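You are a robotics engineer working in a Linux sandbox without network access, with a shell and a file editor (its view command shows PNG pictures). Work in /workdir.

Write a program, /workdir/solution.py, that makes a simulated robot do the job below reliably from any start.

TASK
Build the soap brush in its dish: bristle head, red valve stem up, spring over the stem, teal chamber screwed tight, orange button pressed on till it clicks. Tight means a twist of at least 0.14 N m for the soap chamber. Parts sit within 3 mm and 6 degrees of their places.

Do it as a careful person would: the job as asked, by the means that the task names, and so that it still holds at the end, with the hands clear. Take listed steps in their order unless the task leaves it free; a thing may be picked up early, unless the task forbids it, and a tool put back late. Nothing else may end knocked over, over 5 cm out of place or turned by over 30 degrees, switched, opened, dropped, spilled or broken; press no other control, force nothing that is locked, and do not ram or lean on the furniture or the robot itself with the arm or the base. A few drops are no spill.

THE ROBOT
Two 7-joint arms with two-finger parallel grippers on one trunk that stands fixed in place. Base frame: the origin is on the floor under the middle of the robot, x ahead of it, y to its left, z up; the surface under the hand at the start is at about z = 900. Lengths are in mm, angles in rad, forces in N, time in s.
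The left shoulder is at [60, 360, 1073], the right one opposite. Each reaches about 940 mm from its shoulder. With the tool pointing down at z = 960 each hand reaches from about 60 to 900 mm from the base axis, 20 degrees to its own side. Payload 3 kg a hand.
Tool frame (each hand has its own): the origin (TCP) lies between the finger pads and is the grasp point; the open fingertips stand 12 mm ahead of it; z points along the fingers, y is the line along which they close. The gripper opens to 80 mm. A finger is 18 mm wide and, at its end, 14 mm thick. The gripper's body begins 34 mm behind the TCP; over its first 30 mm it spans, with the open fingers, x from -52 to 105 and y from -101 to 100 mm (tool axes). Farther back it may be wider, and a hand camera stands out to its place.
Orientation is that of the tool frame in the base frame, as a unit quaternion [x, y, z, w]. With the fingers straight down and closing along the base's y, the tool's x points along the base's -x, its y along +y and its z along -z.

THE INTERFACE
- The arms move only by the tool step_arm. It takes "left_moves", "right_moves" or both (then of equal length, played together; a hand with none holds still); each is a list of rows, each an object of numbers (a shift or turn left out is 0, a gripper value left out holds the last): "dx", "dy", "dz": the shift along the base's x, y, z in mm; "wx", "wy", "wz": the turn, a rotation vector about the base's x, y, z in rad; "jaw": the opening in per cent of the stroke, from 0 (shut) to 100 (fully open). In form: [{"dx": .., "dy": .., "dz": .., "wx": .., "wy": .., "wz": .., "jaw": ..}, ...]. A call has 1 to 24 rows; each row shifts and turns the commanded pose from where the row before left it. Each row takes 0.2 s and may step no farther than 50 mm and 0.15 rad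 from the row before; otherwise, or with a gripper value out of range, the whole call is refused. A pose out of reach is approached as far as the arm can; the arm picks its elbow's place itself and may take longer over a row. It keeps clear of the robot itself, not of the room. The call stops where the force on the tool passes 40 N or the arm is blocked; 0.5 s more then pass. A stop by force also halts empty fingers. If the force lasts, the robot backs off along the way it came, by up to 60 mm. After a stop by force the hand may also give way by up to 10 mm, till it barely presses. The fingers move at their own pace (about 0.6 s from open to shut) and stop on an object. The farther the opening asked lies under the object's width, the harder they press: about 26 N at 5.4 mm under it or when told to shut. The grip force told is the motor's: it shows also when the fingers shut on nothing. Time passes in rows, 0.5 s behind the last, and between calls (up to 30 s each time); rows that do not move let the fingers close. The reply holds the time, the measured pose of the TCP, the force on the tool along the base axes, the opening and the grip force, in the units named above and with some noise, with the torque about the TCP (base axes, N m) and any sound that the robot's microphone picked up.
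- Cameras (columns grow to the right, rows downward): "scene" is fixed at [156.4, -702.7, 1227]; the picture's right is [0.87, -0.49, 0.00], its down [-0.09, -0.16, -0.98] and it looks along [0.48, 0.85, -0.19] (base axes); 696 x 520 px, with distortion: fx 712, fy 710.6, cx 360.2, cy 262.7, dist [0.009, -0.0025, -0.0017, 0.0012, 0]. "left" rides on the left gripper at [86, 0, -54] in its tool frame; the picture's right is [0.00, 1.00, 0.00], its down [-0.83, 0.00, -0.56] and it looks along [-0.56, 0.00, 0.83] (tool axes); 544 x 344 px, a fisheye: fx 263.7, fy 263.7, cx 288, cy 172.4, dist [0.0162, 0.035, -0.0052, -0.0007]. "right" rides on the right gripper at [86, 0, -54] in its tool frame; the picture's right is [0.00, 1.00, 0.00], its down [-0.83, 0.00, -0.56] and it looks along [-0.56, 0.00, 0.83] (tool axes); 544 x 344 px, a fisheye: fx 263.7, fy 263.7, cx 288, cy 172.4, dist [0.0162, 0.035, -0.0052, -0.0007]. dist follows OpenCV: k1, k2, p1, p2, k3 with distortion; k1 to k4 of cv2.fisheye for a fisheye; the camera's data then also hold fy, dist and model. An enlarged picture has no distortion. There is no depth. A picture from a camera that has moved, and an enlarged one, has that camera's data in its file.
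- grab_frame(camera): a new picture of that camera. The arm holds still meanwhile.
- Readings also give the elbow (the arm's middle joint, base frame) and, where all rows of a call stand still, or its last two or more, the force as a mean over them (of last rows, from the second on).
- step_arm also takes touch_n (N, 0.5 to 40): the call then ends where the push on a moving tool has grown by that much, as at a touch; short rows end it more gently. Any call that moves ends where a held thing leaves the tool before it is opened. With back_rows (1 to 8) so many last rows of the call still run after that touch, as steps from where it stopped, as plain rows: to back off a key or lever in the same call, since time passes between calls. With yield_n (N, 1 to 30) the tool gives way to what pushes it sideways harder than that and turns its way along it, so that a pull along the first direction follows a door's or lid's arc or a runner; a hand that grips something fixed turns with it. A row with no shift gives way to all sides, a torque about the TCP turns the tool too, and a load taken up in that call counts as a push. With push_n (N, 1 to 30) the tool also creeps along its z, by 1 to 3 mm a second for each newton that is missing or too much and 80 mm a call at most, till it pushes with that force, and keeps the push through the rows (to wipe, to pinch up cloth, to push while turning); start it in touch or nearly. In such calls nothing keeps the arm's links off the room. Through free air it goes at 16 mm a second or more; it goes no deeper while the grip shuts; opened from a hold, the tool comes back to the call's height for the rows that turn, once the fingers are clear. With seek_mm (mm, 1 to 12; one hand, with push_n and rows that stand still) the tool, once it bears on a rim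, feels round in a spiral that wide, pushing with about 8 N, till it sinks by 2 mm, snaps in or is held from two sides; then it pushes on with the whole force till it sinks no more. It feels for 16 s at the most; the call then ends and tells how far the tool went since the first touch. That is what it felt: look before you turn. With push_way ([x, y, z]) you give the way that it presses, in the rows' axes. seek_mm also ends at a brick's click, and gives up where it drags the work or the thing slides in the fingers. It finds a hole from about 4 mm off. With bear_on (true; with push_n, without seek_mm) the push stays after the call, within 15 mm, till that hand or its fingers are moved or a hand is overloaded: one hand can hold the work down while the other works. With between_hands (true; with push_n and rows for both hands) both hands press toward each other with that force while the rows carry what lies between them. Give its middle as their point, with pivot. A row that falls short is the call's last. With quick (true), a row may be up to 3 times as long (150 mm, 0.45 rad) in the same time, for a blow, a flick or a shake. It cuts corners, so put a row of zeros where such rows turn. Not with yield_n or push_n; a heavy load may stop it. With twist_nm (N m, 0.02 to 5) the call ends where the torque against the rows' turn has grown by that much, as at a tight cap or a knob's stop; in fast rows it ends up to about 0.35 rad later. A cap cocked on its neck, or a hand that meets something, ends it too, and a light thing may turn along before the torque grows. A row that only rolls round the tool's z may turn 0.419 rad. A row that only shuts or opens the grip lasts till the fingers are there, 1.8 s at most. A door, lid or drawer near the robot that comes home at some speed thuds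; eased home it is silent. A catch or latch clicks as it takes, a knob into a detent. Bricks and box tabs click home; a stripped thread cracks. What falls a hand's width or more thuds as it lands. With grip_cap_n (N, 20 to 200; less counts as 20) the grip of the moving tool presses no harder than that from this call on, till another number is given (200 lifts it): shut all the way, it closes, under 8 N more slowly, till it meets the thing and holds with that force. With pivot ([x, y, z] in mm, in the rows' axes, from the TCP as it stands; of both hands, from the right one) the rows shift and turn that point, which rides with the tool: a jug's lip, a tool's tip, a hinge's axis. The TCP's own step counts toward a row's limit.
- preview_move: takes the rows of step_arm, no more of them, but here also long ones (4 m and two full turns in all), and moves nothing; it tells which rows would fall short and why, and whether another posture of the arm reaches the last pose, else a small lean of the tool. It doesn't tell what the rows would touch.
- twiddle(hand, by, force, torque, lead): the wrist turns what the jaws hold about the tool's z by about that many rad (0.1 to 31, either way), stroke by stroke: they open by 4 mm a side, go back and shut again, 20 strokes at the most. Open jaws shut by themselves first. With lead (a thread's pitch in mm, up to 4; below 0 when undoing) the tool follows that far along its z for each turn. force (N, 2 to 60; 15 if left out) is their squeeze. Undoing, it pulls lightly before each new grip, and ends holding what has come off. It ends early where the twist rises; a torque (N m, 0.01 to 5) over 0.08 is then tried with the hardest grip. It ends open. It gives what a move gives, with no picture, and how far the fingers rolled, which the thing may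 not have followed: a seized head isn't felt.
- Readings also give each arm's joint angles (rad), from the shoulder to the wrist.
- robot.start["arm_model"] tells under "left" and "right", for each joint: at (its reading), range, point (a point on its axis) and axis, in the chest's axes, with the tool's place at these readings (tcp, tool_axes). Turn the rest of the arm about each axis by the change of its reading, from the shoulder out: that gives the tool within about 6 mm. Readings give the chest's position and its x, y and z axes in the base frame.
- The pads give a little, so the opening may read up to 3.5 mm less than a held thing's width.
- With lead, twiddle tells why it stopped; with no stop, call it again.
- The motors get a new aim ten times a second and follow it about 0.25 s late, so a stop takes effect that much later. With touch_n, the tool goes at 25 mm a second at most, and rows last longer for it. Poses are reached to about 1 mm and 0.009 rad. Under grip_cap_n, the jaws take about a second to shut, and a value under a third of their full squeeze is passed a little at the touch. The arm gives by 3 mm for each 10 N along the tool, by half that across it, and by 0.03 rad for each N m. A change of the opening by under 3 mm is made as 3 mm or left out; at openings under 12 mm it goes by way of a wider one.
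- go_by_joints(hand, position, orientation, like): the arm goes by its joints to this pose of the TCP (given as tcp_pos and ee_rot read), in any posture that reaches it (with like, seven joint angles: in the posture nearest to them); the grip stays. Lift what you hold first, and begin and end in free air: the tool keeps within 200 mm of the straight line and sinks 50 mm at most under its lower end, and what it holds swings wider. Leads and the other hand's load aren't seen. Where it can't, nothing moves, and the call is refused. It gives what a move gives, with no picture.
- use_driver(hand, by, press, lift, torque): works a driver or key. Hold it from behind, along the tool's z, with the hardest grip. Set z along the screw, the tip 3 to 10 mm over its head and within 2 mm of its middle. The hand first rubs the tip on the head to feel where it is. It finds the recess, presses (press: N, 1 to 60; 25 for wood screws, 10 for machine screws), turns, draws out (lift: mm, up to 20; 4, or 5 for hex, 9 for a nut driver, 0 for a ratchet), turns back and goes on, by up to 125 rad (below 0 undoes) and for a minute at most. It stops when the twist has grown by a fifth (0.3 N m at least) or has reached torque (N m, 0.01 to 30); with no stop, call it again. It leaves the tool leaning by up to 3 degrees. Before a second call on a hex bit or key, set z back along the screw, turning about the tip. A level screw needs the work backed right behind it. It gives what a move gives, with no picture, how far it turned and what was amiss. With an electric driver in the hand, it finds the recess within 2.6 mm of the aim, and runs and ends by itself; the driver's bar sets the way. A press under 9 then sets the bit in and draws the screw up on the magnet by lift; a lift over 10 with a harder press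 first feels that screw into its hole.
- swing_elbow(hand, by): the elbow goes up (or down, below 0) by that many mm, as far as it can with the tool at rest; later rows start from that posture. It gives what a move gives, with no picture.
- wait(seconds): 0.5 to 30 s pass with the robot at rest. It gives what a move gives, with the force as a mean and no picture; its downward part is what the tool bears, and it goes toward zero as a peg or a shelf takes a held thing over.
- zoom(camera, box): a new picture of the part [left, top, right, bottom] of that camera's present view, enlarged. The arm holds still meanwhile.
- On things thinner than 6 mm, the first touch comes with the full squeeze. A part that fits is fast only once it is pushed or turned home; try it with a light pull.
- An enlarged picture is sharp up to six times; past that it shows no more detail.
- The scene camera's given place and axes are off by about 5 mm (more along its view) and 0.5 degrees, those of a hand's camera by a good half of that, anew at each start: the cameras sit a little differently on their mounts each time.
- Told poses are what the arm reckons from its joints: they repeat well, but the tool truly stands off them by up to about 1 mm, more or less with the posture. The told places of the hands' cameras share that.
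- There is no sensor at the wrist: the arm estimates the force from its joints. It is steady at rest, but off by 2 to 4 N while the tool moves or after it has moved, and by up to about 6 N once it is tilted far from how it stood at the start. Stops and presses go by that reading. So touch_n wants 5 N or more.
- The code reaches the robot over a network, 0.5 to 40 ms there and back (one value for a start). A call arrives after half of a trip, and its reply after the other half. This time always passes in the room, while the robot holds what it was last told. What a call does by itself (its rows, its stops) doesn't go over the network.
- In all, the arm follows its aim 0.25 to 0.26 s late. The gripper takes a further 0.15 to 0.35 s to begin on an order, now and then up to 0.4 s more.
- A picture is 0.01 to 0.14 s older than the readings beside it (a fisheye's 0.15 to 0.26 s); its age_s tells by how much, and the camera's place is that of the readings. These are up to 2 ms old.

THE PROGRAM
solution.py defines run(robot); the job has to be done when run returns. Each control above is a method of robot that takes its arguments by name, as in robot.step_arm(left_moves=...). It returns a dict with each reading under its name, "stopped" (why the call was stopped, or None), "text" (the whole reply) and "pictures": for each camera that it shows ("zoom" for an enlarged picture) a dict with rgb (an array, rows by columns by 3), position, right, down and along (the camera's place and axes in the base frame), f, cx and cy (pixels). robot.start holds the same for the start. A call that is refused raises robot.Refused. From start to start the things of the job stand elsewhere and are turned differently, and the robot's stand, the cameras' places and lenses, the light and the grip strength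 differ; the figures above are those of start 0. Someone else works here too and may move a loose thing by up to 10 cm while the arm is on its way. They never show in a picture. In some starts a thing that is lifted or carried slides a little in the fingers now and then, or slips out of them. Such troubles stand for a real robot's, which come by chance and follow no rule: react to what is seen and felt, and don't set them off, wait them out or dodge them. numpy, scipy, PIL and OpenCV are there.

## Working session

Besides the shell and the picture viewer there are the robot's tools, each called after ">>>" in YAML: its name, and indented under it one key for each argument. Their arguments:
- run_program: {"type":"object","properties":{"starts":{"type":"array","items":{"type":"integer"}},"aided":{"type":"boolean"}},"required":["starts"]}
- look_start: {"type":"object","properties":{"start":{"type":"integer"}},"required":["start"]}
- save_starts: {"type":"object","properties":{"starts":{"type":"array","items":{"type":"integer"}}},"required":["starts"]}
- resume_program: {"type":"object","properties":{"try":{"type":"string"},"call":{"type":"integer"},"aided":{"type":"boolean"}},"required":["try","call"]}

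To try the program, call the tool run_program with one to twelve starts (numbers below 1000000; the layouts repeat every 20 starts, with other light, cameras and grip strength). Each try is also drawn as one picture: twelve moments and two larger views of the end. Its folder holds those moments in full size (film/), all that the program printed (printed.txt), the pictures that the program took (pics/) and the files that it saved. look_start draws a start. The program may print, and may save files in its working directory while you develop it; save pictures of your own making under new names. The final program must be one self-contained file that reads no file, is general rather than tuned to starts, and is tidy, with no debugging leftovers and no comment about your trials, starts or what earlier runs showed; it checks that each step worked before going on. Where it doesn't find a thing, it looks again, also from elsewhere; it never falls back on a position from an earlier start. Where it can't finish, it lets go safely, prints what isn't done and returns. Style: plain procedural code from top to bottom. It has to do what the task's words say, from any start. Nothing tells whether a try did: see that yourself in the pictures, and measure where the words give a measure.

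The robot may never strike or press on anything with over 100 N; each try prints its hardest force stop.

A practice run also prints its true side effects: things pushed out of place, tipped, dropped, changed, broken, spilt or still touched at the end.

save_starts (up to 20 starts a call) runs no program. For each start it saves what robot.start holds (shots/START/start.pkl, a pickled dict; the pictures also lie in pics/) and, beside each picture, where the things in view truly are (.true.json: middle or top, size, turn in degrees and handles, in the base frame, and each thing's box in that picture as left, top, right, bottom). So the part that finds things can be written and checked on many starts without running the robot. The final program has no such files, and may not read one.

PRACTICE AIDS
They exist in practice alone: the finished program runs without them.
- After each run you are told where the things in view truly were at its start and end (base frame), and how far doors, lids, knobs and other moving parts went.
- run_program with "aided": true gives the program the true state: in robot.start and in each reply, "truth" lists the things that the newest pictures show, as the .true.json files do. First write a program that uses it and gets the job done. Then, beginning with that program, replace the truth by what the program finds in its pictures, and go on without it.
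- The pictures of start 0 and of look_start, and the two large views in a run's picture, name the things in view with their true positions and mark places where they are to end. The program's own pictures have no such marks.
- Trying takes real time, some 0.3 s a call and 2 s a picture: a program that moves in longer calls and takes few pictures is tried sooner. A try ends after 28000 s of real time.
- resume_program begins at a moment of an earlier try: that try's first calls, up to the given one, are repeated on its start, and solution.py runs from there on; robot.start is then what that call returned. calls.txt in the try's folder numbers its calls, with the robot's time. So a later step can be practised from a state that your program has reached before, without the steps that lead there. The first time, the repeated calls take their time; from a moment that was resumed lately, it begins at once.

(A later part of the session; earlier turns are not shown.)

```bash
cd /workdir && sed -n 1,460p dev/main.py
```

```text
"""Builds the soap brush in its dish: head, valve, spring, chamber (screwed tight) and button.

Every part is round, so it is found and measured by fitting its known outline to the sharp edges in
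enlarged pictures of the hands' cameras. Lengths are in mm; a pose is a 4 x 4 matrix whose origin is
the middle of the part's foot and whose z is the part's axis.
"""
import cv2
import numpy as np
from scipy.spatial import cKDTree
from scipy.spatial.transform import Rotation as Rot

TABLE = 900.0
UP = np.array([0.0, 0.0, 1.0])
SIDE = {'left': 1, 'right': -1}
MOUNT_AXES = np.array([[0, 1, 0], [-0.829, 0, -0.5592], [-0.5592, 0, 0.829]])
MOUNT_PLACE = np.array([86.0, 0.0, -54.0])

# Profiles as (radius, height over the foot, kind of edge), from the foot outward and up.
HIDDEN, SHARP, SMOOTH = 0, 1, 2
SHAPES = {
    'dish': [(0, 0, 0), (34, 0, 0), (43.1, 16, 1), (39, 16, 1), (30.5, 5, 1), (0, 5, 0)],
    'head': [(0, 0, 0), (27.9, 0, 0), (25, 21, 0), (27.05, 21, 1), (27.05, 33, 1), (26.2, 34.3, 1),
             (17.75, 34.3, 0), (17.75, 44.55, 1), (16.55, 46, 1), (10.85, 46, 1), (9.4, 44.4, 1), (9.4, 34, 0),
             (0, 34, 0)],
    'valve': [(0, 0, 0), (8, 0, 0), (8.85, 0.85, 1), (8.85, 18, 1), (4, 18, 1), (4.05, 41.9, 2), (2.5, 44, 1),
              (0, 44, 0)],
    'spring': [(5.6, 0, 0), (7.2, 0, 0), (7.2, 24, 0), (5.6, 24, 0)],
    'chamber': [(19, 0, 0), (25.95, 0.2, 1), (26.05, 39.9, 1), (23.55, 46.9, 2), (20.05, 52, 1), (15.1, 52, 1),
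                (14, 50.4, 1), (14, 40, 0), (19, 30, 0)],
    'button': [(0, 0, 0), (13, 0, 1), (13, 5.9, 0), (20.05, 5.9, 1), (20.05, 15.9, 2), (16.1, 20.9, 2), (9, 23, 2),
               (0, 23.5, 2)],
}
COILS, WIRE_RADIUS = 6, 0.8
RADIUS = {name: max(r for r, _, _ in shape) for name, shape in SHAPES.items()}
HEIGHT = {name: max(z for _, z, _ in shape) for name, shape in SHAPES.items()}
TINT_HEIGHT = dict(dish=5, head=30, valve=12, spring=12, chamber=20, button=12)

# The share of each part's outline that usually lies on sharp edges. The quality of a fit is measured against
# that; FAIR is enough for it to count, SURE puts it beyond doubt.
USUAL_FIT = dict(dish=0.6, head=0.48, valve=0.56, spring=0.44, chamber=0.56, button=0.72)
FAIR, SURE = 0.48, 0.8

# For each part: what it goes on, its foot's height over the counter there, and how it is gripped.
BASE = dict(head='dish', valve='head', spring='valve', chamber='head', button='chamber')
SEAT = dict(head=5, valve=39, spring=57, chamber=45, button=86)
GRIP_HEIGHT = dict(head=34, valve=35, spring=21, chamber=29, button=19)
GRIP_WIDTH = dict(head=54, valve=8, spring=15, chamber=52, button=40)
OPENING = dict(head=74, valve=28, spring=24, chamber=72, button=54)
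THREAD_TURNS, THREAD_PITCH = 2, 3.0

now = {}        # the robot and its latest readings
aim = {}        # each hand's commanded pose
offsets = {}    # how far each hand's camera sits from its told place, in tool axes
places = {}     # each part's pose
views = {}      # the picture in which it was last seen
missing = {}    # for each part that has to be searched for, where to begin
misses = []     # where a part was expected and not seen, as (name, place)
barred = []     # turns of the hand that did not work out, as (name of the part worked at, yaw)
load = {}       # the part that is being carried: its name, hand, pose in the tool, and where it was taken
built = []      # the parts that sit in the dish
done = set()    # 'tight' once the chamber is, 'clicked' once the button has


class Trouble(Exception):
    """A step did not work out and has to be tried anew."""


# ---------------------------------------------------------------- geometry

def pose_at(place, turn=None):
    pose = np.eye(4)
    pose[:3, 3] = place
    if turn is not None:
        pose[:3, :3] = turn.as_matrix()
    return pose


def turn_of(pose):
    return Rot.from_matrix(pose[:3, :3])


def into(pose, points):
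    return (points - pose[:3, 3]) @ pose[:3, :3]


def out_of(pose, points):
    return points @ pose[:3, :3].T + pose[:3, 3]


def nudged(pose, change, height):
    """The pose shifted, and turned about the point at that height on its axis, in the base's axes."""
    middle = out_of(pose, height * UP)
    return pose_at(middle + change[:3], Rot.from_rotvec(change[3:])) @ pose_at(-middle) @ pose


def raised(pose, height):
    return pose_at((height - pose[2, 3]) * UP) @ pose


def apart(a, b):
    return np.hypot(*(a[:2, 3] - b[:2, 3]))


def tilt_of(pose):
    return np.degrees(np.arccos(np.clip(pose[2, 2], -1, 1)))


def lying(pose):
    return 45 < tilt_of(pose) < 135


def wrapped(angle):
    return (angle + np.pi) % (2 * np.pi) - np.pi


def grid(*spans):
    """All points of a regular grid; each of its axes is given as (half span, step)."""
    axes = [np.linspace(-half, half, 2 * int(half / step) + 1) for half, step in spans]
    return np.stack(np.meshgrid(*axes), -1).reshape(-1, len(spans))


def solid_table(shape):
    table = np.zeros((560, 460), np.uint8)
    corners = np.array([(r, z) for r, z, _ in shape]) * 10 + [0, 10]
    cv2.fillPoly(table, [corners.round().astype(np.int32)], 1)
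    return cv2.erode(table, np.ones((3, 3), np.uint8)).astype(bool)


SOLIDS = {name: solid_table(shape) for name, shape in SHAPES.items()}
MOUNT = pose_at(MOUNT_PLACE, Rot.from_matrix(MOUNT_AXES.T))


def inside(name, pose, points):
    p = into(pose, points)
    r = np.minimum(np.hypot(p[..., 0], p[..., 1]) * 10, 459).astype(int)
    return SOLIDS[name][np.clip(p[..., 2] * 10 + 10, 0, 559).astype(int), r]


def skin(name, pose):
    """Points all over a part."""
    a = np.linspace(0, 2 * np.pi, 16, endpoint=False)
    return out_of(pose, np.vstack([np.c_[r * np.cos(a), r * np.sin(a), z + 0 * a] for r, z, _ in SHAPES[name]]))


def bottom_of(name, pose):
    return skin(name, pose)[:, 2].min()


def grounded(name, pose):
    return pose_at((TABLE - bottom_of(name, pose)) * UP) @ pose


def top_of(names):
    return max(skin(name, places[name])[:, 2].max() for name in names)


def fingertips(opening):
    tips = grid((9, 4.5), (7, 3.5), (0, 1)) + [0, opening / 2 + 7, 12]
    return np.vstack([tips, tips * [1, -1, 1]])


def underside():
    """Points on the side of the gripper's body and of its camera that faces the work."""
    return np.vstack([grid((43, 43), (100, 20), (0, 1)) + [-9, 0, -34], grid((0, 1), (30, 15), (0, 1)) + [105, 0, -38]])


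def hand_boxes(opening):
    """The corners of boxes round one finger, its link, the gripper's body, the camera and the wrist."""
    jaw = opening / 2
    return np.array([[(-9, jaw + 0.8, -12), (9, jaw + 15, 12)], [(-11, jaw + 4, -34), (11, jaw + 36, -12)],
                     [(-52, -1, -110), (35, 101, -34)], [(35, -1, -90), (105, 32, -38)],
                     [(-60, -1, -270), (60, 60, -110)]])


def hand_gap(tool, opening, points):
    """How near the hand comes to any of these points."""
    p = into(tool, points)
    p[:, 1] = abs(p[:, 1])
    return min(np.maximum(low - p, p - high).max(1).min() for low, high in hand_boxes(opening))


# ---------------------------------------------------------------- seeing

def read_picture(raw, hand):
    """A picture with its sharp edges and with the poses of its camera and tool."""
    image = np.sqrt(raw['rgb'].astype(np.float32) + 6)
    slopes = []
    for width in (0.9, 2.5):
        soft = cv2.GaussianBlur(image, (0, 0), width)
        slopes.append((cv2.Sobel(soft, cv2.CV_32F, 1, 0) + 1j * cv2.Sobel(soft, cv2.CV_32F, 0, 1)) / 8)
    fine, coarse = (np.linalg.norm(s, axis=2).astype(np.float32) for s in slopes)
    angle = np.angle((slopes[0] ** 2).sum(2)).astype(np.float32)
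    v, u = np.indices(fine.shape, np.float32)
    du, dv = np.cos(angle / 2), np.sin(angle / 2)
    ahead, behind = (cv2.remap(fine, u + k * du, v + k * dv, cv2.INTER_LINEAR) for k in (1, -1))
    sharp = np.maximum(fine - 1.25 * coarse, 0)
    grain = 3 * np.percentile(fine, 20) + 0.02
    weight = ((fine >= ahead) & (fine > behind)) * sharp ** 2 / (sharp ** 2 + grain ** 2)
    weight[:3] = weight[-3:] = weight[:, :3] = weight[:, -3:] = 0
    strong = weight > 0.3
    shift = (ahead - behind)[strong] / (2 * (2 * fine - ahead - behind)[strong])
    edges = np.c_[u[strong] + shift * du[strong], v[strong] + shift * dv[strong],
                  3 * np.cos(angle[strong]), 3 * np.sin(angle[strong])]
    turn = Rot.from_matrix(np.array([raw['right'], raw['down'], raw['along']]).T)
    camera = pose_at(now[hand + '_tcp_pos'] + turn.apply(MOUNT_AXES @ (MOUNT_PLACE + offsets.get(hand, 0))), turn)
    return dict(rgb=raw['rgb'], f=float(raw['f']), centre=(float(raw['cx']), float(raw['cy'])), camera=camera,
                tool=tool_pose(hand), opening=now[hand + '_opening'], holding=load.get('name'),
                slack=0 if hand in offsets else 11,
                field=np.dstack([weight * np.cos(angle), weight * np.sin(angle)]).astype(np.float32),
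                edges=edges, weights=weight[strong], tree=cKDTree(edges), cache={})


def project(pic, points):
    p = into(pic['camera'], points)
    return pic['centre'] + pic['f'] * p[..., :2] / np.maximum(p[..., 2:], 1)


def in_view(pic, points):
    pixels = project(pic, points)
    return ((pixels > 3) & (pixels < np.array(pic['rgb'].shape[1::-1]) - 4)).all(-1)


def values_at(pic, image, points):
    shown = in_view(pic, points)
    u, v = (project(pic, points) * shown[:, None]).astype(int).T
    return image[v, u] * shown


def behind_hand(pic, points):
    rays = into(pic['tool'], points) - MOUNT_PLACE
    rays[:, 1] = abs(rays[:, 1])
    crossings = (hand_boxes(pic['opening'])[:3, ..., None] - MOUNT_PLACE[:, None]) / (rays.T + 1e-9)
    enter, leave = crossings.min(1).max(1), crossings.max(1).min(1)
    return ((0 < enter) & (enter < np.minimum(leave, 1))).any(0)


def tint(pic, name):
    """Where the picture has the part's colour (for the spring: its dense, sharp edges), from 0 to 1."""
    r, g, b = np.moveaxis(cv2.blur(pic['rgb'], (3, 3)).astype(np.float32) + 5, 2, 0)
    sharp = np.linalg.norm(pic['field'], axis=2)
    if name == 'spring':
        mask = cv2.blur(sharp, (15, 15)) > 0.09
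    elif name == 'valve':
        mask = (r > 1.35 * g) & (r > 1.3 * b) & (g < 1.5 * b)
    elif name == 'button':
        mask = (r > 1.1 * g) & (g > 1.25 * b)
    elif name == 'chamber':
        mask = (g > 1.4 * r) & (b > 1.4 * r)
    else:
        mask = (g > 50) & (r > 0.65 * g) & (r < 1.2 * g) & (b > 0.7 * g)
    return cv2.blur(mask.astype(np.float32), (7, 7))


def wire_outline(eye, spacing):
    """Both edges of the spring's wire: on its near side, and all round the closed end that faces the eye."""
    radius, ends = RADIUS['spring'] - WIRE_RADIUS, [WIRE_RADIUS, HEIGHT['spring'] - WIRE_RADIUS]
    turn = np.arange(-1, COILS + 1, spacing / (2 * np.pi * radius))
    wire = np.c_[radius * np.cos(2 * np.pi * turn), radius * np.sin(2 * np.pi * turn), np.interp(turn, [0, COILS], ends)]
    ways, rays = np.gradient(wire, axis=0) / spacing, eye - wire
    across = np.cross(ways, rays)
    across *= WIRE_RADIUS / np.linalg.norm(across, axis=1, keepdims=True)
    seen = ((wire * rays)[:, :2].sum(1) > 0) | ((turn > COILS) if rays[-1, 2] > 0 else (turn < 0) & (eye[2] < 0))
    return np.vstack([(wire + across)[seen], (wire - across)[seen]]), np.vstack([ways[seen]] * 2)


def outline(name, eye, spacing):
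    """Points and directions of the edges that a part shows to an eye, all in the part's own frame."""
    if name == 'spring':
        return wire_outline(eye, spacing)
    shape = np.array(SHAPES[name], float)
    away, side = np.hypot(*eye[:2]) + 1e-6, np.arctan2(eye[1], eye[0])
    normals = np.diff(shape[:, 1::-1], axis=0) * [1, -1]
    lines = []
    for k, (r, z, kind) in enumerate(shape):
        if kind == HIDDEN or r == 0:
            continue
        a = side + np.linspace(0, 2 * np.pi, int(2 * np.pi * r / spacing) + 4, endpoint=False)
        if kind == SMOOTH:
            facing = normals[k - 1:k + 1] @ [away * np.cos(a - side) - r, np.full_like(a, eye[2] - z)]
            a = a[facing[0] * facing[1] < 0]
        lines.append(np.c_[r * np.cos(a), r * np.sin(a), z + 0 * a, -np.sin(a), np.cos(a), 0 * a])
        if shape[k + 1, 2] == HIDDEN or normals[k, 0] <= 0:
            continue
        graze = (r - normals[k, 1] * (eye[2] - z) / normals[k, 0]) / away
        if abs(graze) < 1:
            for a in side + np.arccos(graze) * np.array([1, -1]):
                start, end = np.c_[shape[k:k + 2, :1] * [np.cos(a), np.sin(a)], shape[k:k + 2, 1]]
                length = np.linalg.norm(end - start)
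                count = int(length / spacing + 0.5)
                t = (np.arange(count)[:, None] + 0.5) / max(count, 1)
                lines.append(np.c_[start + t * (end - start), 0 * t + (end - start) / length])
    lines = np.vstack(lines)
    return lines[:, :3], lines[:, 3:]


def seen_outline(pic, name, pose, spacing):
    """The points of a part's outline that nothing hides, and the outline's normals in the picture."""
    eye = pic['camera'][:3, 3]
    points, ways = outline(name, into(pose, eye), spacing)
    points, ways = out_of(pose, points), ways @ pose[:3, :3].T
    rays = (eye - points) / np.linalg.norm(eye - points, axis=1, keepdims=True)
    steps = np.r_[np.arange(0.7, 6, 0.6), np.arange(6, 80, 2.0)]
    seen = in_view(pic, points) & ~behind_hand(pic, points)
    for other, other_pose in {**places, name: pose}.items():
        if np.linalg.norm(other_pose[:3, 3] - pose[:3, 3]) < 130 and not name == other == 'spring':
            seen &= ~inside(other, other_pose, points + steps[:, None, None] * rays).any(0)
    if name == pic['holding'] == 'button':
        # The button is soft, and as narrow as the grip makes it.
        across = pic['tool'][:3, 1]
        points -= np.outer((points - pose[:3, 3]) @ across, across) * (1 - (pic['opening'] + 0.5) / GRIP_WIDTH[name])
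    along = project(pic, points + 0.01 * ways) - project(pic, points)
    normals = along[:, ::-1] * [1, -1] / (np.linalg.norm(along, axis=1, keepdims=True) + 1e-12)
    return points[seen], normals[seen]


def doubled(normals):
    """Directions with their angles doubled, so that opposite ones are alike."""
    return np.c_[normals[:, 0] ** 2 - normals[:, 1] ** 2, 2 * normals[:, 0] * normals[:, 1]]


def best_of(fits):
    return max(fits, key=lambda fit: fit[1])


def spins(name, pose):
    """The pose turned about its own axis, which matters for the spring alone."""
    return [pose @ pose_at(0, Rot.from_euler('z', angle)) for angle in np.arange(6 if name == 'spring' else 1) * 1.05]


def slide(pic, name, poses, shifts, blur):
    """The pose and shift that together lay the outline best on edges of like direction, and the score."""
    if blur not in pic['cache']:
        field = cv2.GaussianBlur(pic['field'], (0, 0), blur) * blur * 2.5
        pic['cache'][blur] = field / np.maximum(np.linalg.norm(field, axis=2, keepdims=True), 1)
    fits, moves = [(poses[0], 0.0)], (shifts @ pic['camera'][:3, :3]).T.astype(np.float32)
    for pose in poses:
        points, normals = seen_outline(pic, name, pose, min(blur, RADIUS[name] / 4))
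        if len(points) > 15:
            x, y, z = into(pic['camera'], points).T.astype(np.float32)[:, None] + moves[..., None]
            u, v = x * pic['f'] / z + pic['centre'][0], y * pic['f'] / z + pic['centre'][1]
            found = cv2.remap(pic['cache'][blur], u, v, cv2.INTER_LINEAR)
            scores = found.reshape(len(shifts), -1) @ doubled(normals).ravel().astype(np.float32) / len(points)
            fits.append((pose_at(shifts[scores.argmax()]) @ pose, scores.max()))
    return best_of(fits)


def refine(pic, name, pose, shifts, turns=()):
    """Fits a pose to the edges by blending in these shifts and turns, each of a likely size; gives its quality too."""
    turns = [*turns, 0.3 * pose[:3, 2] * (name == 'spring')]
    changes = np.array([[*shift, 0, 0, 0] for shift in shifts] + [[0, 0, 0, *turn] for turn in turns])
    amounts, middle = np.zeros(len(changes)), HEIGHT[name] / 2
    for reach in (2.5, 2.0, 1.5, 1.2, 1.2):
        trial = nudged(pose, amounts @ changes, middle)
        points, normals = seen_outline(pic, name, trial, 1.0)
        if len(points) < 3.5 * RADIUS[name]:
            return pose, 0.0
        own, pixels = into(trial, points), project(pic, points)
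        distance, nearest = pic['tree'].query(np.c_[pixels, 3 * doubled(normals)])
        trust = pic['weights'][nearest] * np.exp(-0.5 * (distance / reach) ** 2)
        errors = ((pic['edges'][nearest, :2] - pixels) * normals).sum(1)
        moved = [out_of(nudged(pose, amounts @ changes + change / 1000, middle), own) for change in changes]
        slopes = 1000 * ((project(pic, np.array(moved)) - pixels) * normals).sum(2)
        amounts += np.linalg.solve(slopes * trust @ slopes.T + np.eye(len(amounts)), slopes * trust @ errors - amounts)
    return nudged(pose, amounts @ changes, middle), trust.mean() / USUAL_FIT[name]


def fit_near(pic, name, guess, span, rise=0.0):
    """Fits a part within span of the guess and within rise of its height; one that lies may have turned too."""
    ray = out_of(guess, HEIGHT[name] / 2 * UP) - pic['camera'][:3, 3]
    ray /= np.linalg.norm(ray)
    down = np.cross(ray, pic['camera'][:3, 0])
    down /= np.linalg.norm(down)
    axes = np.array([np.cross(down, ray), down, ray]) if rise else np.eye(3)
    pose = guess
    for blur, across, along, turn in ((3.0, (span, 0.75), (1.3 * rise, 2), (0.27, 0.09)),
                                      (1.2, (1.2, 0.24), (min(rise, 2), 0.5), (0.05, 0.025))):
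        starts = [nudged(spun, np.r_[0, 0, 0, angle * UP], HEIGHT[name] / 2)
                  for spun in spins(name, pose) for angle in (grid(turn)[:, 0] if lying(guess) else [0])]
        pose, _ = slide(pic, name, starts, grid(across, across, along) @ axes, blur)
    return refine(pic, name, pose, np.diag([2, 2, rise]), [0.1 * UP * lying(guess)])


def fit_resting(pic, name, guess, span, rise=0.0):
    """Fits a part at about the height of the guess or, failing that, at another one above the counter."""
    fits = [fit_near(pic, name, guess, span, rise + pic['slack'])]
    if 0.15 < fits[0][1] < SURE:
        pose, quality = fit_near(pic, name, fits[0][0], 5, rise=16)
        if -4 - pic['slack'] < bottom_of(name, pose) - TABLE < max(bottom_of(name, guess) - TABLE, 10) + 16:
            fits.append((pose, quality - 0.12))
    return best_of(fits)


def fit_askew(pic, name, guess):
    """Fits a part near its seat, where it may also sit too high or tilted."""
    fits = [fit_resting(pic, name, guess, 9)]
    for tilt in grid((0.42, 0.14), (0.42, 0.14)) if fits[0][1] < SURE else []:
        if np.linalg.norm(tilt) < 0.45:
            pose, _ = fit_near(pic, name, nudged(guess, np.r_[0, 0, 4, tilt, 0], HEIGHT[name] / 2), 9, rise=7)
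            pose, quality = refine(pic, name, pose, 2 * np.eye(3), 0.05 * np.eye(3)[:2])
            fits.append((pose, quality - 0.12))
    return best_of(fits)


def fit_held(pic, name, guess):
    """Fits the part in the fingers, which may have slid or turned since it was last seen."""
    x, y, z = pic['tool'][:3, :3].T
    axis = guess[:3, 2]
    pose, _ = slide(pic, name, spins(name, guess), grid((0.7, 0.35), (1.4, 0.35)) @ [y, axis], 2.0)
    pose, quality = refine(pic, name, pose, [0.5 * y, 0.5 * axis])
    if quality > 0.65 and np.linalg.norm((pose - guess)[:3, 3]) < 1.3:
        return pose, quality
    fits = [(pose, quality)]
    for swing in np.radians(np.arange(-28, 29, 4)):
        pose = nudged(guess, np.r_[-4 * UP, swing * y], into(guess, pic['tool'][:3, 3])[2])
        pose, _ = slide(pic, name, spins(name, pose), grid((9, 0.7), (0.7, 0.7), (12, 0.7)) @ [x, y, z], 3.0)
        pose, quality = refine(pic, name, pose, [x, y, z], [0.01 * x, 0.03 * y])
        fits.append((pose, quality - 0.08 - 0.2 * abs(swing)))
    return best_of(fits)


def rests(name, toppled):
    """The poses in which a part can rest on the counter, with its middle over the origin."""
    turns = [(0, 0)]
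    if toppled and name != 'dish':
        turns += [(90, heading) for heading in range(0, 180 if name == 'spring' else 360, 12)]
    if toppled and name in ('head', 'chamber', 'button'):
        turns += [(180, 0)]
    turns = [Rot.from_euler('yz', turn, degrees=True) for turn in turns]
    return [grounded(name, pose_at(0, turn) @ pose_at(-HEIGHT[name] / 2 * UP)) for turn in turns]


def spot(pic, name, toppled):
    """The likeliest pose of a part that rests on the counter, anywhere in the picture, and its quality."""
    step, colour = max(1.5, RADIUS[name] / 12), tint(pic, name)
    spots = grid((520, step), (520, step), (0, 1)) + pic['camera'][:3, 3] * [1, 1, 0]
    for corner in grid((RADIUS[name], RADIUS[name]), (RADIUS[name], RADIUS[name]), (0, 1))[::2]:
        spots = spots[in_view(pic, spots + 0.7 * corner + (TABLE + 10) * UP)]
    for other, pose in places.items():
        if other not in built and other != load.get('name'):
            spots = spots[np.hypot(*(spots - out_of(pose, HEIGHT[other] / 2 * UP))[:, :2].T) > RADIUS[other]]
    wrong = [np.hypot(*(spots - place)[:, :2].T) < 15 for other, place in misses if other == name]
    spots = spots[sum(wrong, np.zeros(len(spots))) < 2]
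    found = []
    for rest in rests(name, toppled):
        likely = spots[values_at(pic, colour, spots + out_of(rest, TINT_HEIGHT[name] * UP)) > 0.5]
        tiles = np.round(likely[:, :2] / 50) @ [1000, 1]
        for tile in np.unique(tiles):
            chosen = likely[tiles == tile]
            found.append(slide(pic, name, [pose_at(chosen.mean(0)) @ rest], chosen - chosen.mean(0), 1.4 * step))
    found.sort(key=lambda fit: -fit[1])
    fits = [fit_resting(pic, name, pose, 3) for pose, _ in found[:6 if toppled else 3]]
    fits = [(pose, quality) for pose, quality in fits if behind_hand(pic, skin(name, pose)).mean() < 0.25]
    return best_of(fits + [(None, 0.0)])


# ---------------------------------------------------------------- moving

def call(name, **arguments):
    """Calls the robot, and keeps track of the readings, of the button's click and of the part that is carried."""
    reply = getattr(now['robot'], name)(**arguments)
```

```bash
cd /workdir && sed -n 460,1000p dev/main.py
```

```text
    reply = getattr(now['robot'], name)(**arguments)
    now.update(reply)
    if 'tight' in done and 'snap' in str(reply.get('heard')):
        done.add('clicked')
    if load:
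        places[load['name']] = tool_pose(load['hand']) @ load['held']
        if now[load['hand'] + '_opening'] < 3:
            dropped = load['name']
            load.clear()
            forget(dropped)
            raise Trouble(f'the {dropped} slipped out of the fingers')
    return reply


def tool_pose(hand):
    return pose_at(now[hand + '_tcp_pos'], Rot.from_quat(now[hand + '_ee_rot']))


def tool_turn(yaw, lean=0.0):
    """Fingers down, the camera looking along yaw, and the fingers leaning that way by lean."""
    return Rot.from_euler('ZY', [yaw, -lean]) * Rot.from_quat([0, 1, 0, 0])


def shoulder(hand):
    return np.array([60.0, 360.0 * SIDE[hand], 1073.0])


def bearing(hand, place):
    x, y, _ = place - shoulder(hand)
    return np.arctan2(y, x)


def middle_yaw(hand, place):
    """The yaw at which the last joint is in the middle of its range."""
    return bearing(hand, place) - SIDE[hand] * np.pi / 4


def yaw_of(hand, tool):
    middle = middle_yaw(hand, tool[:3, 3])
    return middle + wrapped(np.arctan2(-tool[0, 1], tool[1, 1]) - middle)


def stretch(hand, tool):
    """The distance from shoulder to wrist at this pose of the tool; the straight arm spans 719."""
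    flange = tool[:3, 3] - 207 * tool[:3, 2] - shoulder(hand)
    along = flange @ tool[:3, 2]
    return np.hypot(along, np.linalg.norm(flange - along * tool[:3, 2]) - 88)


def play(hand, rows, **options):
    """Plays the rows; returns why they were stopped, or None."""
    try:
        for first in range(0, len(rows), 24):
            stopped = call('step_arm', **{hand + '_moves': rows[first:first + 24]}, **options)['stopped']
            if stopped:
                break
    finally:
        aim[hand] = tool_pose(hand)
    return stopped


def move(hand, goal, step=30.0, touch=None):
    """Moves the tool straight to the goal. With touch, it may end at a touch and tells whether it did."""
    start = aim[hand]
    yaws = yaw_of(hand, start), yaw_of(hand, goal)
    leans = [Rot.from_euler('z', -yaw) * turn_of(pose) for yaw, pose in zip(yaws, (start, goal))]
    lean, shift = (leans[1] * leans[0].inv()).as_rotvec(), goal[:3, 3] - start[:3, 3]
    count = int(max(np.linalg.norm(shift) / step, np.hypot(yaws[1] - yaws[0], np.linalg.norm(lean)) / 0.14)) + 1
    turns = [Rot.from_euler('z', yaws[0] + t * (yaws[1] - yaws[0])) * Rot.from_rotvec(t * lean) * leans[0]
             for t in np.linspace(0, 1, count + 1)]
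    rows = [dict(zip(('dx', 'dy', 'dz', 'wx', 'wy', 'wz'), np.r_[shift / count, (b * a.inv()).as_rotvec()].tolist()))
            for a, b in zip(turns, turns[1:])]
    stopped = play(hand, rows, touch_n=touch) if touch else play(hand, rows + [{}, {}])
    if touch and stopped and 'as was asked' in stopped:
        return True
    miss = goal[:3, 3] - aim[hand][:3, 3]
    if stopped or np.linalg.norm(miss) > 6:
        raise Trouble(f'the {hand} hand did not get there ({stopped or "out of reach"})')
    aim[hand] = pose_at(-miss / 2) @ goal
    return False


def set_jaw(hand, opening):
    if abs(now[hand + '_opening'] - opening) > 3:
        call('step_arm', **{hand + '_moves': [dict(jaw=opening / 0.8)]})


def clear_level(hand, tool):
    """The height at which the tool, so turned, takes itself and its load over the tops of all parts."""
    points = [fingertips(80), underside()]
    if load.get('hand') == hand:
        points.append(skin(load['name'], load['held']))
    top = top_of(built) if built else TABLE
    return max(top, TABLE + HEIGHT['chamber']) + 14 - (np.vstack(points) @ tool[2, :3]).min()


def lift_clear(hand):
    level = clear_level(hand, aim[hand])
    if aim[hand][2, 3] < level - 2:
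        move(hand, raised(aim[hand], level))


def travel(hand, goal):
    """Goes to the goal, or as low over it as clears the tops of all parts, with the other hand out of the way."""
    other = 'left' if hand == 'right' else 'right'
    park = pose_at([380, 440 * SIDE[other], 1220], tool_turn(0))
    if apart(aim[other], park) > 20:
        lift_clear(other)
        move(other, park, step=45)
    level = max(clear_level(hand, aim[hand]), clear_level(hand, goal))
    if aim[hand][2, 3] < level - 2:
        move(hand, raised(aim[hand], level))
    if (turn_of(aim[hand]).inv() * turn_of(goal)).magnitude() > 0.6:
        # A hand that leans far cannot be swung about freely, so it goes upright in between.
        for end in [pose for pose in (aim[hand], goal) if tilt_of(pose) < 135]:
            move(hand, pose_at([*end[:2, 3], level], tool_turn(yaw_of(hand, end))))
    move(hand, raised(goal, max(goal[2, 3], level)))


def snap(hand, points, margin):
    """An enlarged picture of these points and of a margin round them, from the hand's fisheye camera."""
    lens = now['robot'].start['pictures'][hand]
    x, y, z = into(tool_pose(hand) @ MOUNT, np.vstack([points + margin * way for way in [*np.eye(3), *-np.eye(3)]])).T
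    off_axis = np.hypot(x, y) + 1e-9
    angle = np.minimum(np.arctan2(off_axis, z), 1.3)
    bent = angle * np.polyval([*lens['dist'][::-1], 1], angle ** 2)
    pixels = np.c_[x, y] * (lens['f'] * bent / off_axis)[:, None] + [lens['cx'], lens['cy']]
    size = np.array(lens['rgb'].shape[1::-1])
    half = int(np.clip(np.ptp(pixels, axis=0).max() / 2, 55, 125))
    middle = np.clip((pixels.min(0) + pixels.max(0)) / 2, half, size - half).astype(int)
    reply = call('zoom', camera=hand, box=np.r_[middle - half, middle + half].tolist())
    return read_picture(reply['pictures']['zoom'], hand)


# ---------------------------------------------------------------- finding

def handiest(place, height):
    """The hand at work, unless the other one reaches over that place much better."""
    over = raised(pose_at(place, tool_turn(0)), height)
    return load.get('hand') or min(SIDE, key=lambda h: max(stretch(h, over), 660) + 20 * (aim[h][2, 3] > 1200))


def lookout(hand, place, swing, height, back=0.0):
    """A pose in reach from which the hand's camera looks at the place; swing turns it off the arm's direction."""
    yaw = bearing(hand, place) + SIDE[hand] * swing
    tool = raised(pose_at(place - back * np.array([np.cos(yaw), np.sin(yaw), 0]), tool_turn(yaw)), height)
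    while stretch(hand, tool) > 700:
        toward = (shoulder(hand) - tool[:3, 3]) * [1, 1, 0]
        tool = pose_at(5 * toward / np.linalg.norm(toward)) @ tool
    return tool


def note_place(name, pose, pic):
    """Keeps a part's new pose; if the dish has been moved, whatever is built in it has gone along."""
    if name == 'dish' and built and apart(pose, places['head']) > 9:
        shift = (pose - places['head'])[:3, 3] * [1, 1, 0]
        places.update({other: pose_at(shift) @ places[other] for other in built})
    places[name], views[name] = pose, pic
    missing.pop(name, None)


def forget(name):
    missing[name] = out_of(places.pop(name), HEIGHT[name] / 2 * UP) * [1, 1, 0] + TABLE * UP


def search():
    """Searches the counter patch by patch, from several sides, till it has seen all the missing parts."""
    around, best = np.mean(list(missing.values()), axis=0), {}
    hand = handiest(around, TABLE + 100)
    if not load:
        set_jaw(hand, 80)
    for sweep, (swing, reach) in enumerate(((0, 150), (-1.5, 290), (1.1, 290), (-0.3, 430), (-2.7, 430))):
        travel(hand, lookout(hand, around, swing, TABLE + 240, back=110 * max(np.cos(swing), 0)))
        for shift in sorted(grid((420, 140), (420, 140), (0, 1)), key=np.linalg.norm):
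            x, y, z = into(tool_pose(hand) @ MOUNT, around + shift)
            if np.linalg.norm(shift) > reach or abs(x) > 0.9 * z or not -0.75 * z < y < 0.45 * z:
                continue
            pic = snap(hand, np.array([around + shift]), 130)
            for name in list(missing):
                pose, quality = spot(pic, name, toppled=name in views or sweep > 1)
                if quality > best.get(name, (None, 0.6))[1]:
                    low = bottom_of(name, pose) < TABLE + 3 + pic['slack']
                    best[name] = grounded(name, pose) if low else pose, quality, pic
                if quality > SURE:
                    note_place(name, best[name][0], pic)
            if not missing:
                return
        if sweep and all(name in best for name in missing):
            for name in list(missing):
                note_place(name, best[name][0], best[name][2])
            return
    raise Trouble('cannot see the ' + ', '.join(name for name in missing if name not in best))


def look_at(hand, name, rise=0.0):
    """Measures a resting part from where the hand is."""
    pic = snap(hand, skin(name, places[name]), 24 if name not in built else 12)
    pose, quality = fit_resting(pic, name, places[name], 15, rise)
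    if quality < FAIR:
        if name not in built:
            forget(name)
            misses.append((name, missing[name]))
            barred.append((name, yaw_of(hand, aim[hand])))
        raise Trouble(f'the {name} is not where it was seen')
    note_place(name, pose, pic)


def calibrate(hand):
    """Finds the camera's true place on the hand: seen from all sides, the dish has to stay where it is."""
    rows, seen = [], []
    for swing in (0.7, -0.7, -2.0):
        travel(hand, lookout(hand, places['dish'][:3, 3], swing, max(TABLE + 100, top_of(['dish'] + built) + 30)))
        look_at(hand, 'dish')
        rows.append(np.c_[np.eye(3)[:, :2], -views['dish']['tool'][:3, :3]])
        seen.append(places['dish'][:3, 3] - TABLE * UP)
        places['dish'] = raised(places['dish'], TABLE)
    rows, seen = np.vstack(rows), np.concatenate(seen)
    answer = np.linalg.lstsq(rows, seen, rcond=None)[0]
    if abs(rows @ answer - seen).max() > 1.0:
        raise Trouble('the dish moved while it was being measured')
    offsets[hand] = answer[2:]
    places['dish'] = pose_at([*answer[:2], TABLE])


def go_over_brush():
    """Brings a hand over the dish, to look at the brush or to work on it; gives that hand."""
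    place = places['dish'][:3, 3]
    hand = handiest(place, TABLE + 110)
    if hand not in offsets:
        calibrate(hand)
    goal = lookout(hand, place, 0, max(TABLE + 100, top_of(['dish'] + built) + 28))
    if np.linalg.norm((goal - aim[hand])[:3, 3]) > 15 or tilt_of(aim[hand]) < 170:
        travel(hand, goal)
    return hand


def seat_of(name):
    return pose_at([*places[BASE[name]][:2, 3], TABLE + SEAT[name]])


def examine(hand, name):
    """Looks whether the part is seated in the brush, and if not, whether it sits askew there or is gone."""
    seat = seat_of(name)
    pic = snap(hand, skin(name, seat), 14)
    pose, quality = fit_askew(pic, name, places[name] if name in built else seat)
    if quality > FAIR:
        note_place(name, pose, pic)
        play_room = 7 if name == 'head' else 3
        if tilt_of(pose) < 5 and apart(pose, seat) < play_room and pose[2, 3] < seat[2, 3] + 3:
            if name not in built:
                built.append(name)
            return True
    while name in built[:-1]:
        forget(built.pop())
    if name in built:
        built.pop()
    if quality <= FAIR and name in places:
        forget(name)
    return False


def review():
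    """Goes over what has been built, and looks whether a part that is missing has fallen into its place."""
    hand = go_over_brush()
    look_at(hand, 'dish')
    for name in BASE:
        hidden = name in ('valve', 'spring') and 'chamber' in built
        if not hidden and not (name in built + list(missing) and examine(hand, name)):
            break


# ---------------------------------------------------------------- handling

def clutter(name, tool):
    """How much of the counter under the lowest parts of the hand looks bright, as things lying there do."""
    pic, share = views[name], 0.0
    green = pic['rgb'][..., 1]
    bright = cv2.dilate((cv2.medianBlur(green, 9) > 1.3 * np.percentile(green, 30) + 30).astype(np.uint8), None)
    for points in (fingertips(OPENING[name] + 6), underside()):
        points = out_of(tool, points)
        points = points[points[:, 2] < TABLE + 22] * [1, 1, 0]
        if len(points):
            share += np.mean([values_at(pic, bright, points + (TABLE + height) * UP) for height in (4, 18)])
    return share


def strain(hand, name, tool, beside):
    """How ill a pose suits the arm and the parts around it, other than those it works beside; 100 won't do."""
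    others = [skin(other, pose) for other, pose in places.items() if other not in beside and apart(pose, tool) < 330]
    gap = hand_gap(tool, OPENING[name], np.vstack(others)) if others else np.inf
    low = out_of(tool, underside())[:, 2].min() - TABLE
    far = max(stretch(hand, tool), stretch(hand, pose_at(50 * UP) @ tool))
    yaw = yaw_of(hand, tool)
    cost = 100 * (far > 708 or gap < 2 or low < 6 or abs(yaw - middle_yaw(hand, tool[:3, 3])) > 2.7)
    cost += max(far - 670, 0) / 8 + max(14 - gap, 0) + 0.6 * max(26 - low, 0)
    cost += sum(5 * np.cos(yaw - bad) ** 2 for other, bad in barred if other == beside[0])
    if tilt_of(tool) > 135:
        return cost + abs(yaw - bearing(hand, tool[:3, 3]))
    # A hand that leans far is best held with its wrist to one side and toward the robot.
    pointing = abs(wrapped(np.arctan2(tool[1, 2], tool[0, 2]) - bearing(hand, tool[:3, 3])))
    return cost + 8 * abs(pointing - 1.1) + 100 * (pointing < 0.5)


def yaws_for(hand, place):
    return middle_yaw(hand, place) + np.radians(np.arange(-150, 151, 15))


def lean_for(held):
    """The tool's lean at which the held part is upright."""
    return np.arctan2(-held[0, 2], -held[2, 2])


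def seated_tool(name, held, yaw):
    tool = pose_at(0, tool_turn(yaw, lean_for(held)))
    return pose_at((seat_of(name) - tool @ held)[:3, 3]) @ tool


def plan_release(hand, name, held):
    """The yaw that suits best for putting the held part in, and its cost."""
    beside = [BASE[name], name, 'dish'] + built
    costs = {yaw: strain(hand, name, seated_tool(name, held, yaw), beside)
             for yaw in yaws_for(hand, places['dish'][:3, 3])}
    return min(costs.items(), key=lambda plan: plan[1])


def grasp_tool(name, pose, yaw, lean):
    """The tool's pose for taking a part, with the fingertips off the ground; a tilted part is taken across its axis."""
    if np.hypot(*pose[:2, 2]) > 0.15:
        yaw += wrapped(2 * (np.arctan2(pose[1, 2], pose[0, 2]) - yaw)) / 2
    height = min(GRIP_HEIGHT[name], HEIGHT[name] - 10) if lying(pose) else GRIP_HEIGHT[name]
    tool = pose_at(out_of(pose, height * UP), tool_turn(yaw, lean))
    too_low = bottom_of(name, pose) + 1.2 - out_of(tool, fingertips(0))[:, 2].min()
    return pose_at(max(too_low, 0) / tool[2, 2] * tool[:3, 2]) @ tool


def plan_grasp(name):
    """The hand, yaw and lean that suit best both for taking the part and for putting it in."""
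    poses = [places[name]]
    if name == 'spring' and lying(places[name]):
        poses.append(places[name] @ pose_at(HEIGHT[name] * UP, Rot.from_euler('y', np.pi)))
    beside = [name] + (['dish'] + built) * int(apart(places[name], places['dish']) < 20)
    plans, releases = [], {}
    for hand in SIDE:
        for lean in np.radians([0, 6, -6, 12, -12, 17, -17, 22, -22, 30, -30]):
            for pose in poses:
                for yaw in yaws_for(hand, pose[:3, 3])[::5 if lying(pose) else 1]:
                    tool = grasp_tool(name, pose, yaw, lean)
                    held = np.linalg.inv(tool) @ pose
                    key = hand, round(lean_for(held), 1)
                    if key not in releases:
                        releases[key] = plan_release(hand, name, held)[1] + 25 * abs(lean_for(held))
                    cost = releases[key] + 3 * (hand not in offsets) + 2 * (aim[hand][2, 3] > 1200)
                    if cost < min([plan[0] for plan in plans], default=np.inf):
                        cost += strain(hand, name, tool, beside) + 15 * clutter(name, tool)
                        plans.append((cost, hand, yaw, lean, pose))
    cost, hand, yaw, lean, places[name] = min(plans, key=lambda plan: plan[0])
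    if cost > 100:
        forget(name)
        misses.append((name, missing[name]))
        raise Trouble(f'no hand can get at the {name}')
    return hand, yaw, lean


def take(hand, name, tool):
    """Lowers the open hand over a part and shuts it."""
    if move(hand, tool, step=5, touch=6) and aim[hand][2, 3] > tool[2, 3] + 2:
        barred.append((name, yaw_of(hand, tool)))
        raise Trouble(f'the hand met something beside the {name}')
    set_jaw(hand, 0)
    if not -4.5 < now[hand + '_opening'] - GRIP_WIDTH[name] < 2:
        raise Trouble(f'the fingers did not close on the {name}')


def pick(name):
    """Takes a part, after a look from the side that suits best."""
    hand, yaw, lean = plan_grasp(name)
    for last_look in (False, False, True):
        if hand not in offsets:
            calibrate(hand)
        travel(hand, grasp_tool(name, places[name], yaw, lean))
        set_jaw(hand, OPENING[name])
        look_at(hand, name)
        tool = grasp_tool(name, places[name], yaw, lean)
        if last_look or clutter(name, tool) < 0.1:
            break
        plan = plan_grasp(name)
        if plan[0] == hand and np.allclose(plan[1:], (yaw, lean), atol=0.1):
            break
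        hand, yaw, lean = plan
    move(hand, raised(tool, clear_level(hand, tool)))
    take(hand, name, tool)
    held = np.linalg.inv(tool_pose(hand)) @ places[name]
    height = into(held, np.zeros(3))[2] * UP
    held = pose_at(out_of(held, height) * [1, 0, 1], tool_turn(0, lean_for(held)).inv()) @ pose_at(-height)
    load.update(hand=hand, name=name, held=held, taken_at=tool)


def let_go(hand, name):
    """Opens the hand and lifts it. The chamber can cling to a finger, and is then wiped off on its seat."""
    load.clear()
    down = aim[hand]
    up = raised(down, max(top_of([name] + built), down[2, 3]) + 28)
    set_jaw(hand, OPENING[name])
    clinging = pose_at(up[:3, 3] - down[:3, 3]) @ places[name]
    for _ in range(4):
        move(hand, up)
        if name != 'chamber' or fit_askew(snap(hand, skin(name, clinging), 14), name, clinging)[1] < 0.65:
            return
        move(hand, pose_at(-7 * UP) @ down, step=4, touch=20)
    raise Trouble(f'the {name} clings to a finger')


def hover(tool, base):
    """Where the hand waits before it goes down to this pose: so that its camera sees the base past the held part."""
    lift = top_of(['dish'] + built) + 22 - bottom_of(load['name'], tool @ load['held'])
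    camera = pose_at(lift * UP) @ tool @ MOUNT
    ahead = np.cross(tool[:3, 1], UP)
    sight = out_of(places[base], HEIGHT[base] * UP) - camera[:3, 3]
    steepest = min(np.arctan2(camera[:3, 2] @ ahead, -camera[2, 2]) + 0.15, 1.4)
    return pose_at(lift * UP + max(sight @ ahead + sight[2] * np.tan(steepest), 0) * ahead) @ tool


def put(name):
    """Carries the held part to the brush and lowers it into its seat."""
    hand, base = load['hand'], BASE[name]
    trials = [0, 0, 1.4, -1.4, 2.8, -2.8]
    for _ in range(10):
        yaw, cost = plan_release(hand, name, load['held'])
        if cost > 100 or not trials:
            break
        expected = seated_tool(name, load['held'], yaw)
        travel(hand, hover(expected, base))
        pic = snap(hand, np.vstack([skin(name, places[name]), skin(base, places[base])]), 7)
        pose, quality = fit_held(pic, name, places[name])
        if quality > FAIR:
            places[name], load['held'] = pose, np.linalg.inv(pic['tool']) @ pose
        pose, quality = fit_near(pic, base, places[base], 12)
        if quality < FAIR:
            barred.append((base, yaw))
            raise Trouble(f'the {base} is not where it was seen')
        note_place(base, pose, pic)
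        seat = seated_tool(name, load['held'], yaw)
        if apart(seat, expected) > 6:
            continue
        # The picture tells least along the camera's direction, so further trials spread along it.
        seat = pose_at(trials.pop(0) * np.cross(seat[:3, 1], UP)) @ seat
        if apart(seat, aim[hand]) > 6:
            move(hand, raised(seat, aim[hand][2, 3]))
        move(hand, pose_at((top_of(['dish'] + built) + 10 - TABLE - SEAT[name]) * UP) @ seat)
        move(hand, pose_at(-3 * UP) @ seat, step=3, touch=6)
        if places[name][2, 3] < TABLE + SEAT[name] + 2.5:
            return let_go(hand, name)
    barred.append((base, yaw))
    raise Trouble(f'the {name} does not go in')


def install(name):
    pick(name)
    hand = load['hand']
    put(name)
    if not examine(hand, name):
        raise Trouble(f'the {name} does not sit right')


def grip_chamber(hand, yaw):
    tool = grasp_tool('chamber', places['chamber'], yaw, 0)
    if 'button' in built:
        tool = pose_at(9 * UP) @ tool
    travel(hand, tool)
    set_jaw(hand, OPENING['chamber'])
    take(hand, 'chamber', tool)


def bracing(hand, axis, force, count):
    """Rows that keep the tool over the axis while its push grows by that force, which bends the arm outward."""
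    way = bearing(hand, axis)
    dx, dy = (axis - aim[hand][:3, 3])[:2] - 0.085 * force * np.array([np.cos(way), np.sin(way)])
    return [dict(dx=dx / count, dy=dy / count)] * count


def screw():
    """Screws the chamber down, pressing the head into the dish so that it does not turn along."""
    hand = go_over_brush()
    look_at(hand, 'chamber', rise=4)
    axis, home = places['chamber'][:3, 3], TABLE + SEAT['chamber'] - THREAD_TURNS * THREAD_PITCH
    turns, stops = (axis[2] - home) / THREAD_PITCH, 0
    start = middle_yaw(hand, axis) + 2.3
    grip_chamber(hand, start)
    for _ in range(8):
        if turns > 0.3:
            angle = min(4.4, (turns - 0.1) * 2 * np.pi)
            play(hand, bracing(hand, axis, 10, 3) + [dict(wz=-angle / 20)] * 20, push_n=10)
            play(hand, bracing(hand, axis, -10, 5), push_n=1)
            turns -= angle / (2 * np.pi)
        else:
            while stops < 2 and yaw_of(hand, aim[hand]) > start - 3.2:
                play(hand, bracing(hand, axis, 25, 5), push_n=25)
                stopped = play(hand, [dict(wz=-0.05)] * 24, push_n=25, twist_nm=0.22)
                stops = stops + 1 if 'torque grew' in str(stopped) else 0
            play(hand, bracing(hand, axis, 0, 5), push_n=1)
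        if stops == 2:
            break
        set_jaw(hand, OPENING['chamber'])
        move(hand, pose_at([*axis[:2], home + turns * THREAD_PITCH + GRIP_HEIGHT['chamber']], tool_turn(start)))
        set_jaw(hand, 0)
    places['chamber'] = raised(places['chamber'], home + turns * THREAD_PITCH)
    let_go(hand, 'chamber')
    look_at(hand, 'chamber', rise=6)
    if stops < 2 or places['chamber'][2, 3] > home + 1.5:
        raise Trouble('the chamber is not tight')
    done.add('tight')


def press():
    """Presses the button home with the shut fingertips."""
    hand = go_over_brush()
    look_at(hand, 'button', rise=4)
    place = out_of(places['button'], (HEIGHT['button'] + 12) * UP)
    tool = pose_at(place, tool_turn(bearing(hand, place)))
    travel(hand, pose_at(14 * UP) @ tool)
    set_jaw(hand, 0)
    for force in (12, 18, 25):
        move(hand, pose_at(-10 * UP) @ tool, step=1.5, touch=force)
        move(hand, pose_at(14 * UP) @ tool)
        if 'clicked' in done:
            return set_jaw(hand, OPENING['chamber'])
    raise Trouble('the button did not click')


def centre(tolerance):
    """Sets the brush back into the middle of the dish where it has crept away from there."""
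    for attempt in range(4):
        hand = go_over_brush()
        look_at(hand, 'dish')
        look_at(hand, 'chamber')
        shift = (places['dish'] - places['chamber'])[:3, 3] * [1, 1, 0]
        if np.linalg.norm(shift) < tolerance + 0.25 * attempt:
            return
        grip_chamber(hand, bearing(hand, places['dish'][:3, 3]))
        goal = pose_at(shift) @ tool_pose(hand)
        move(hand, pose_at(3 * UP) @ aim[hand])
```

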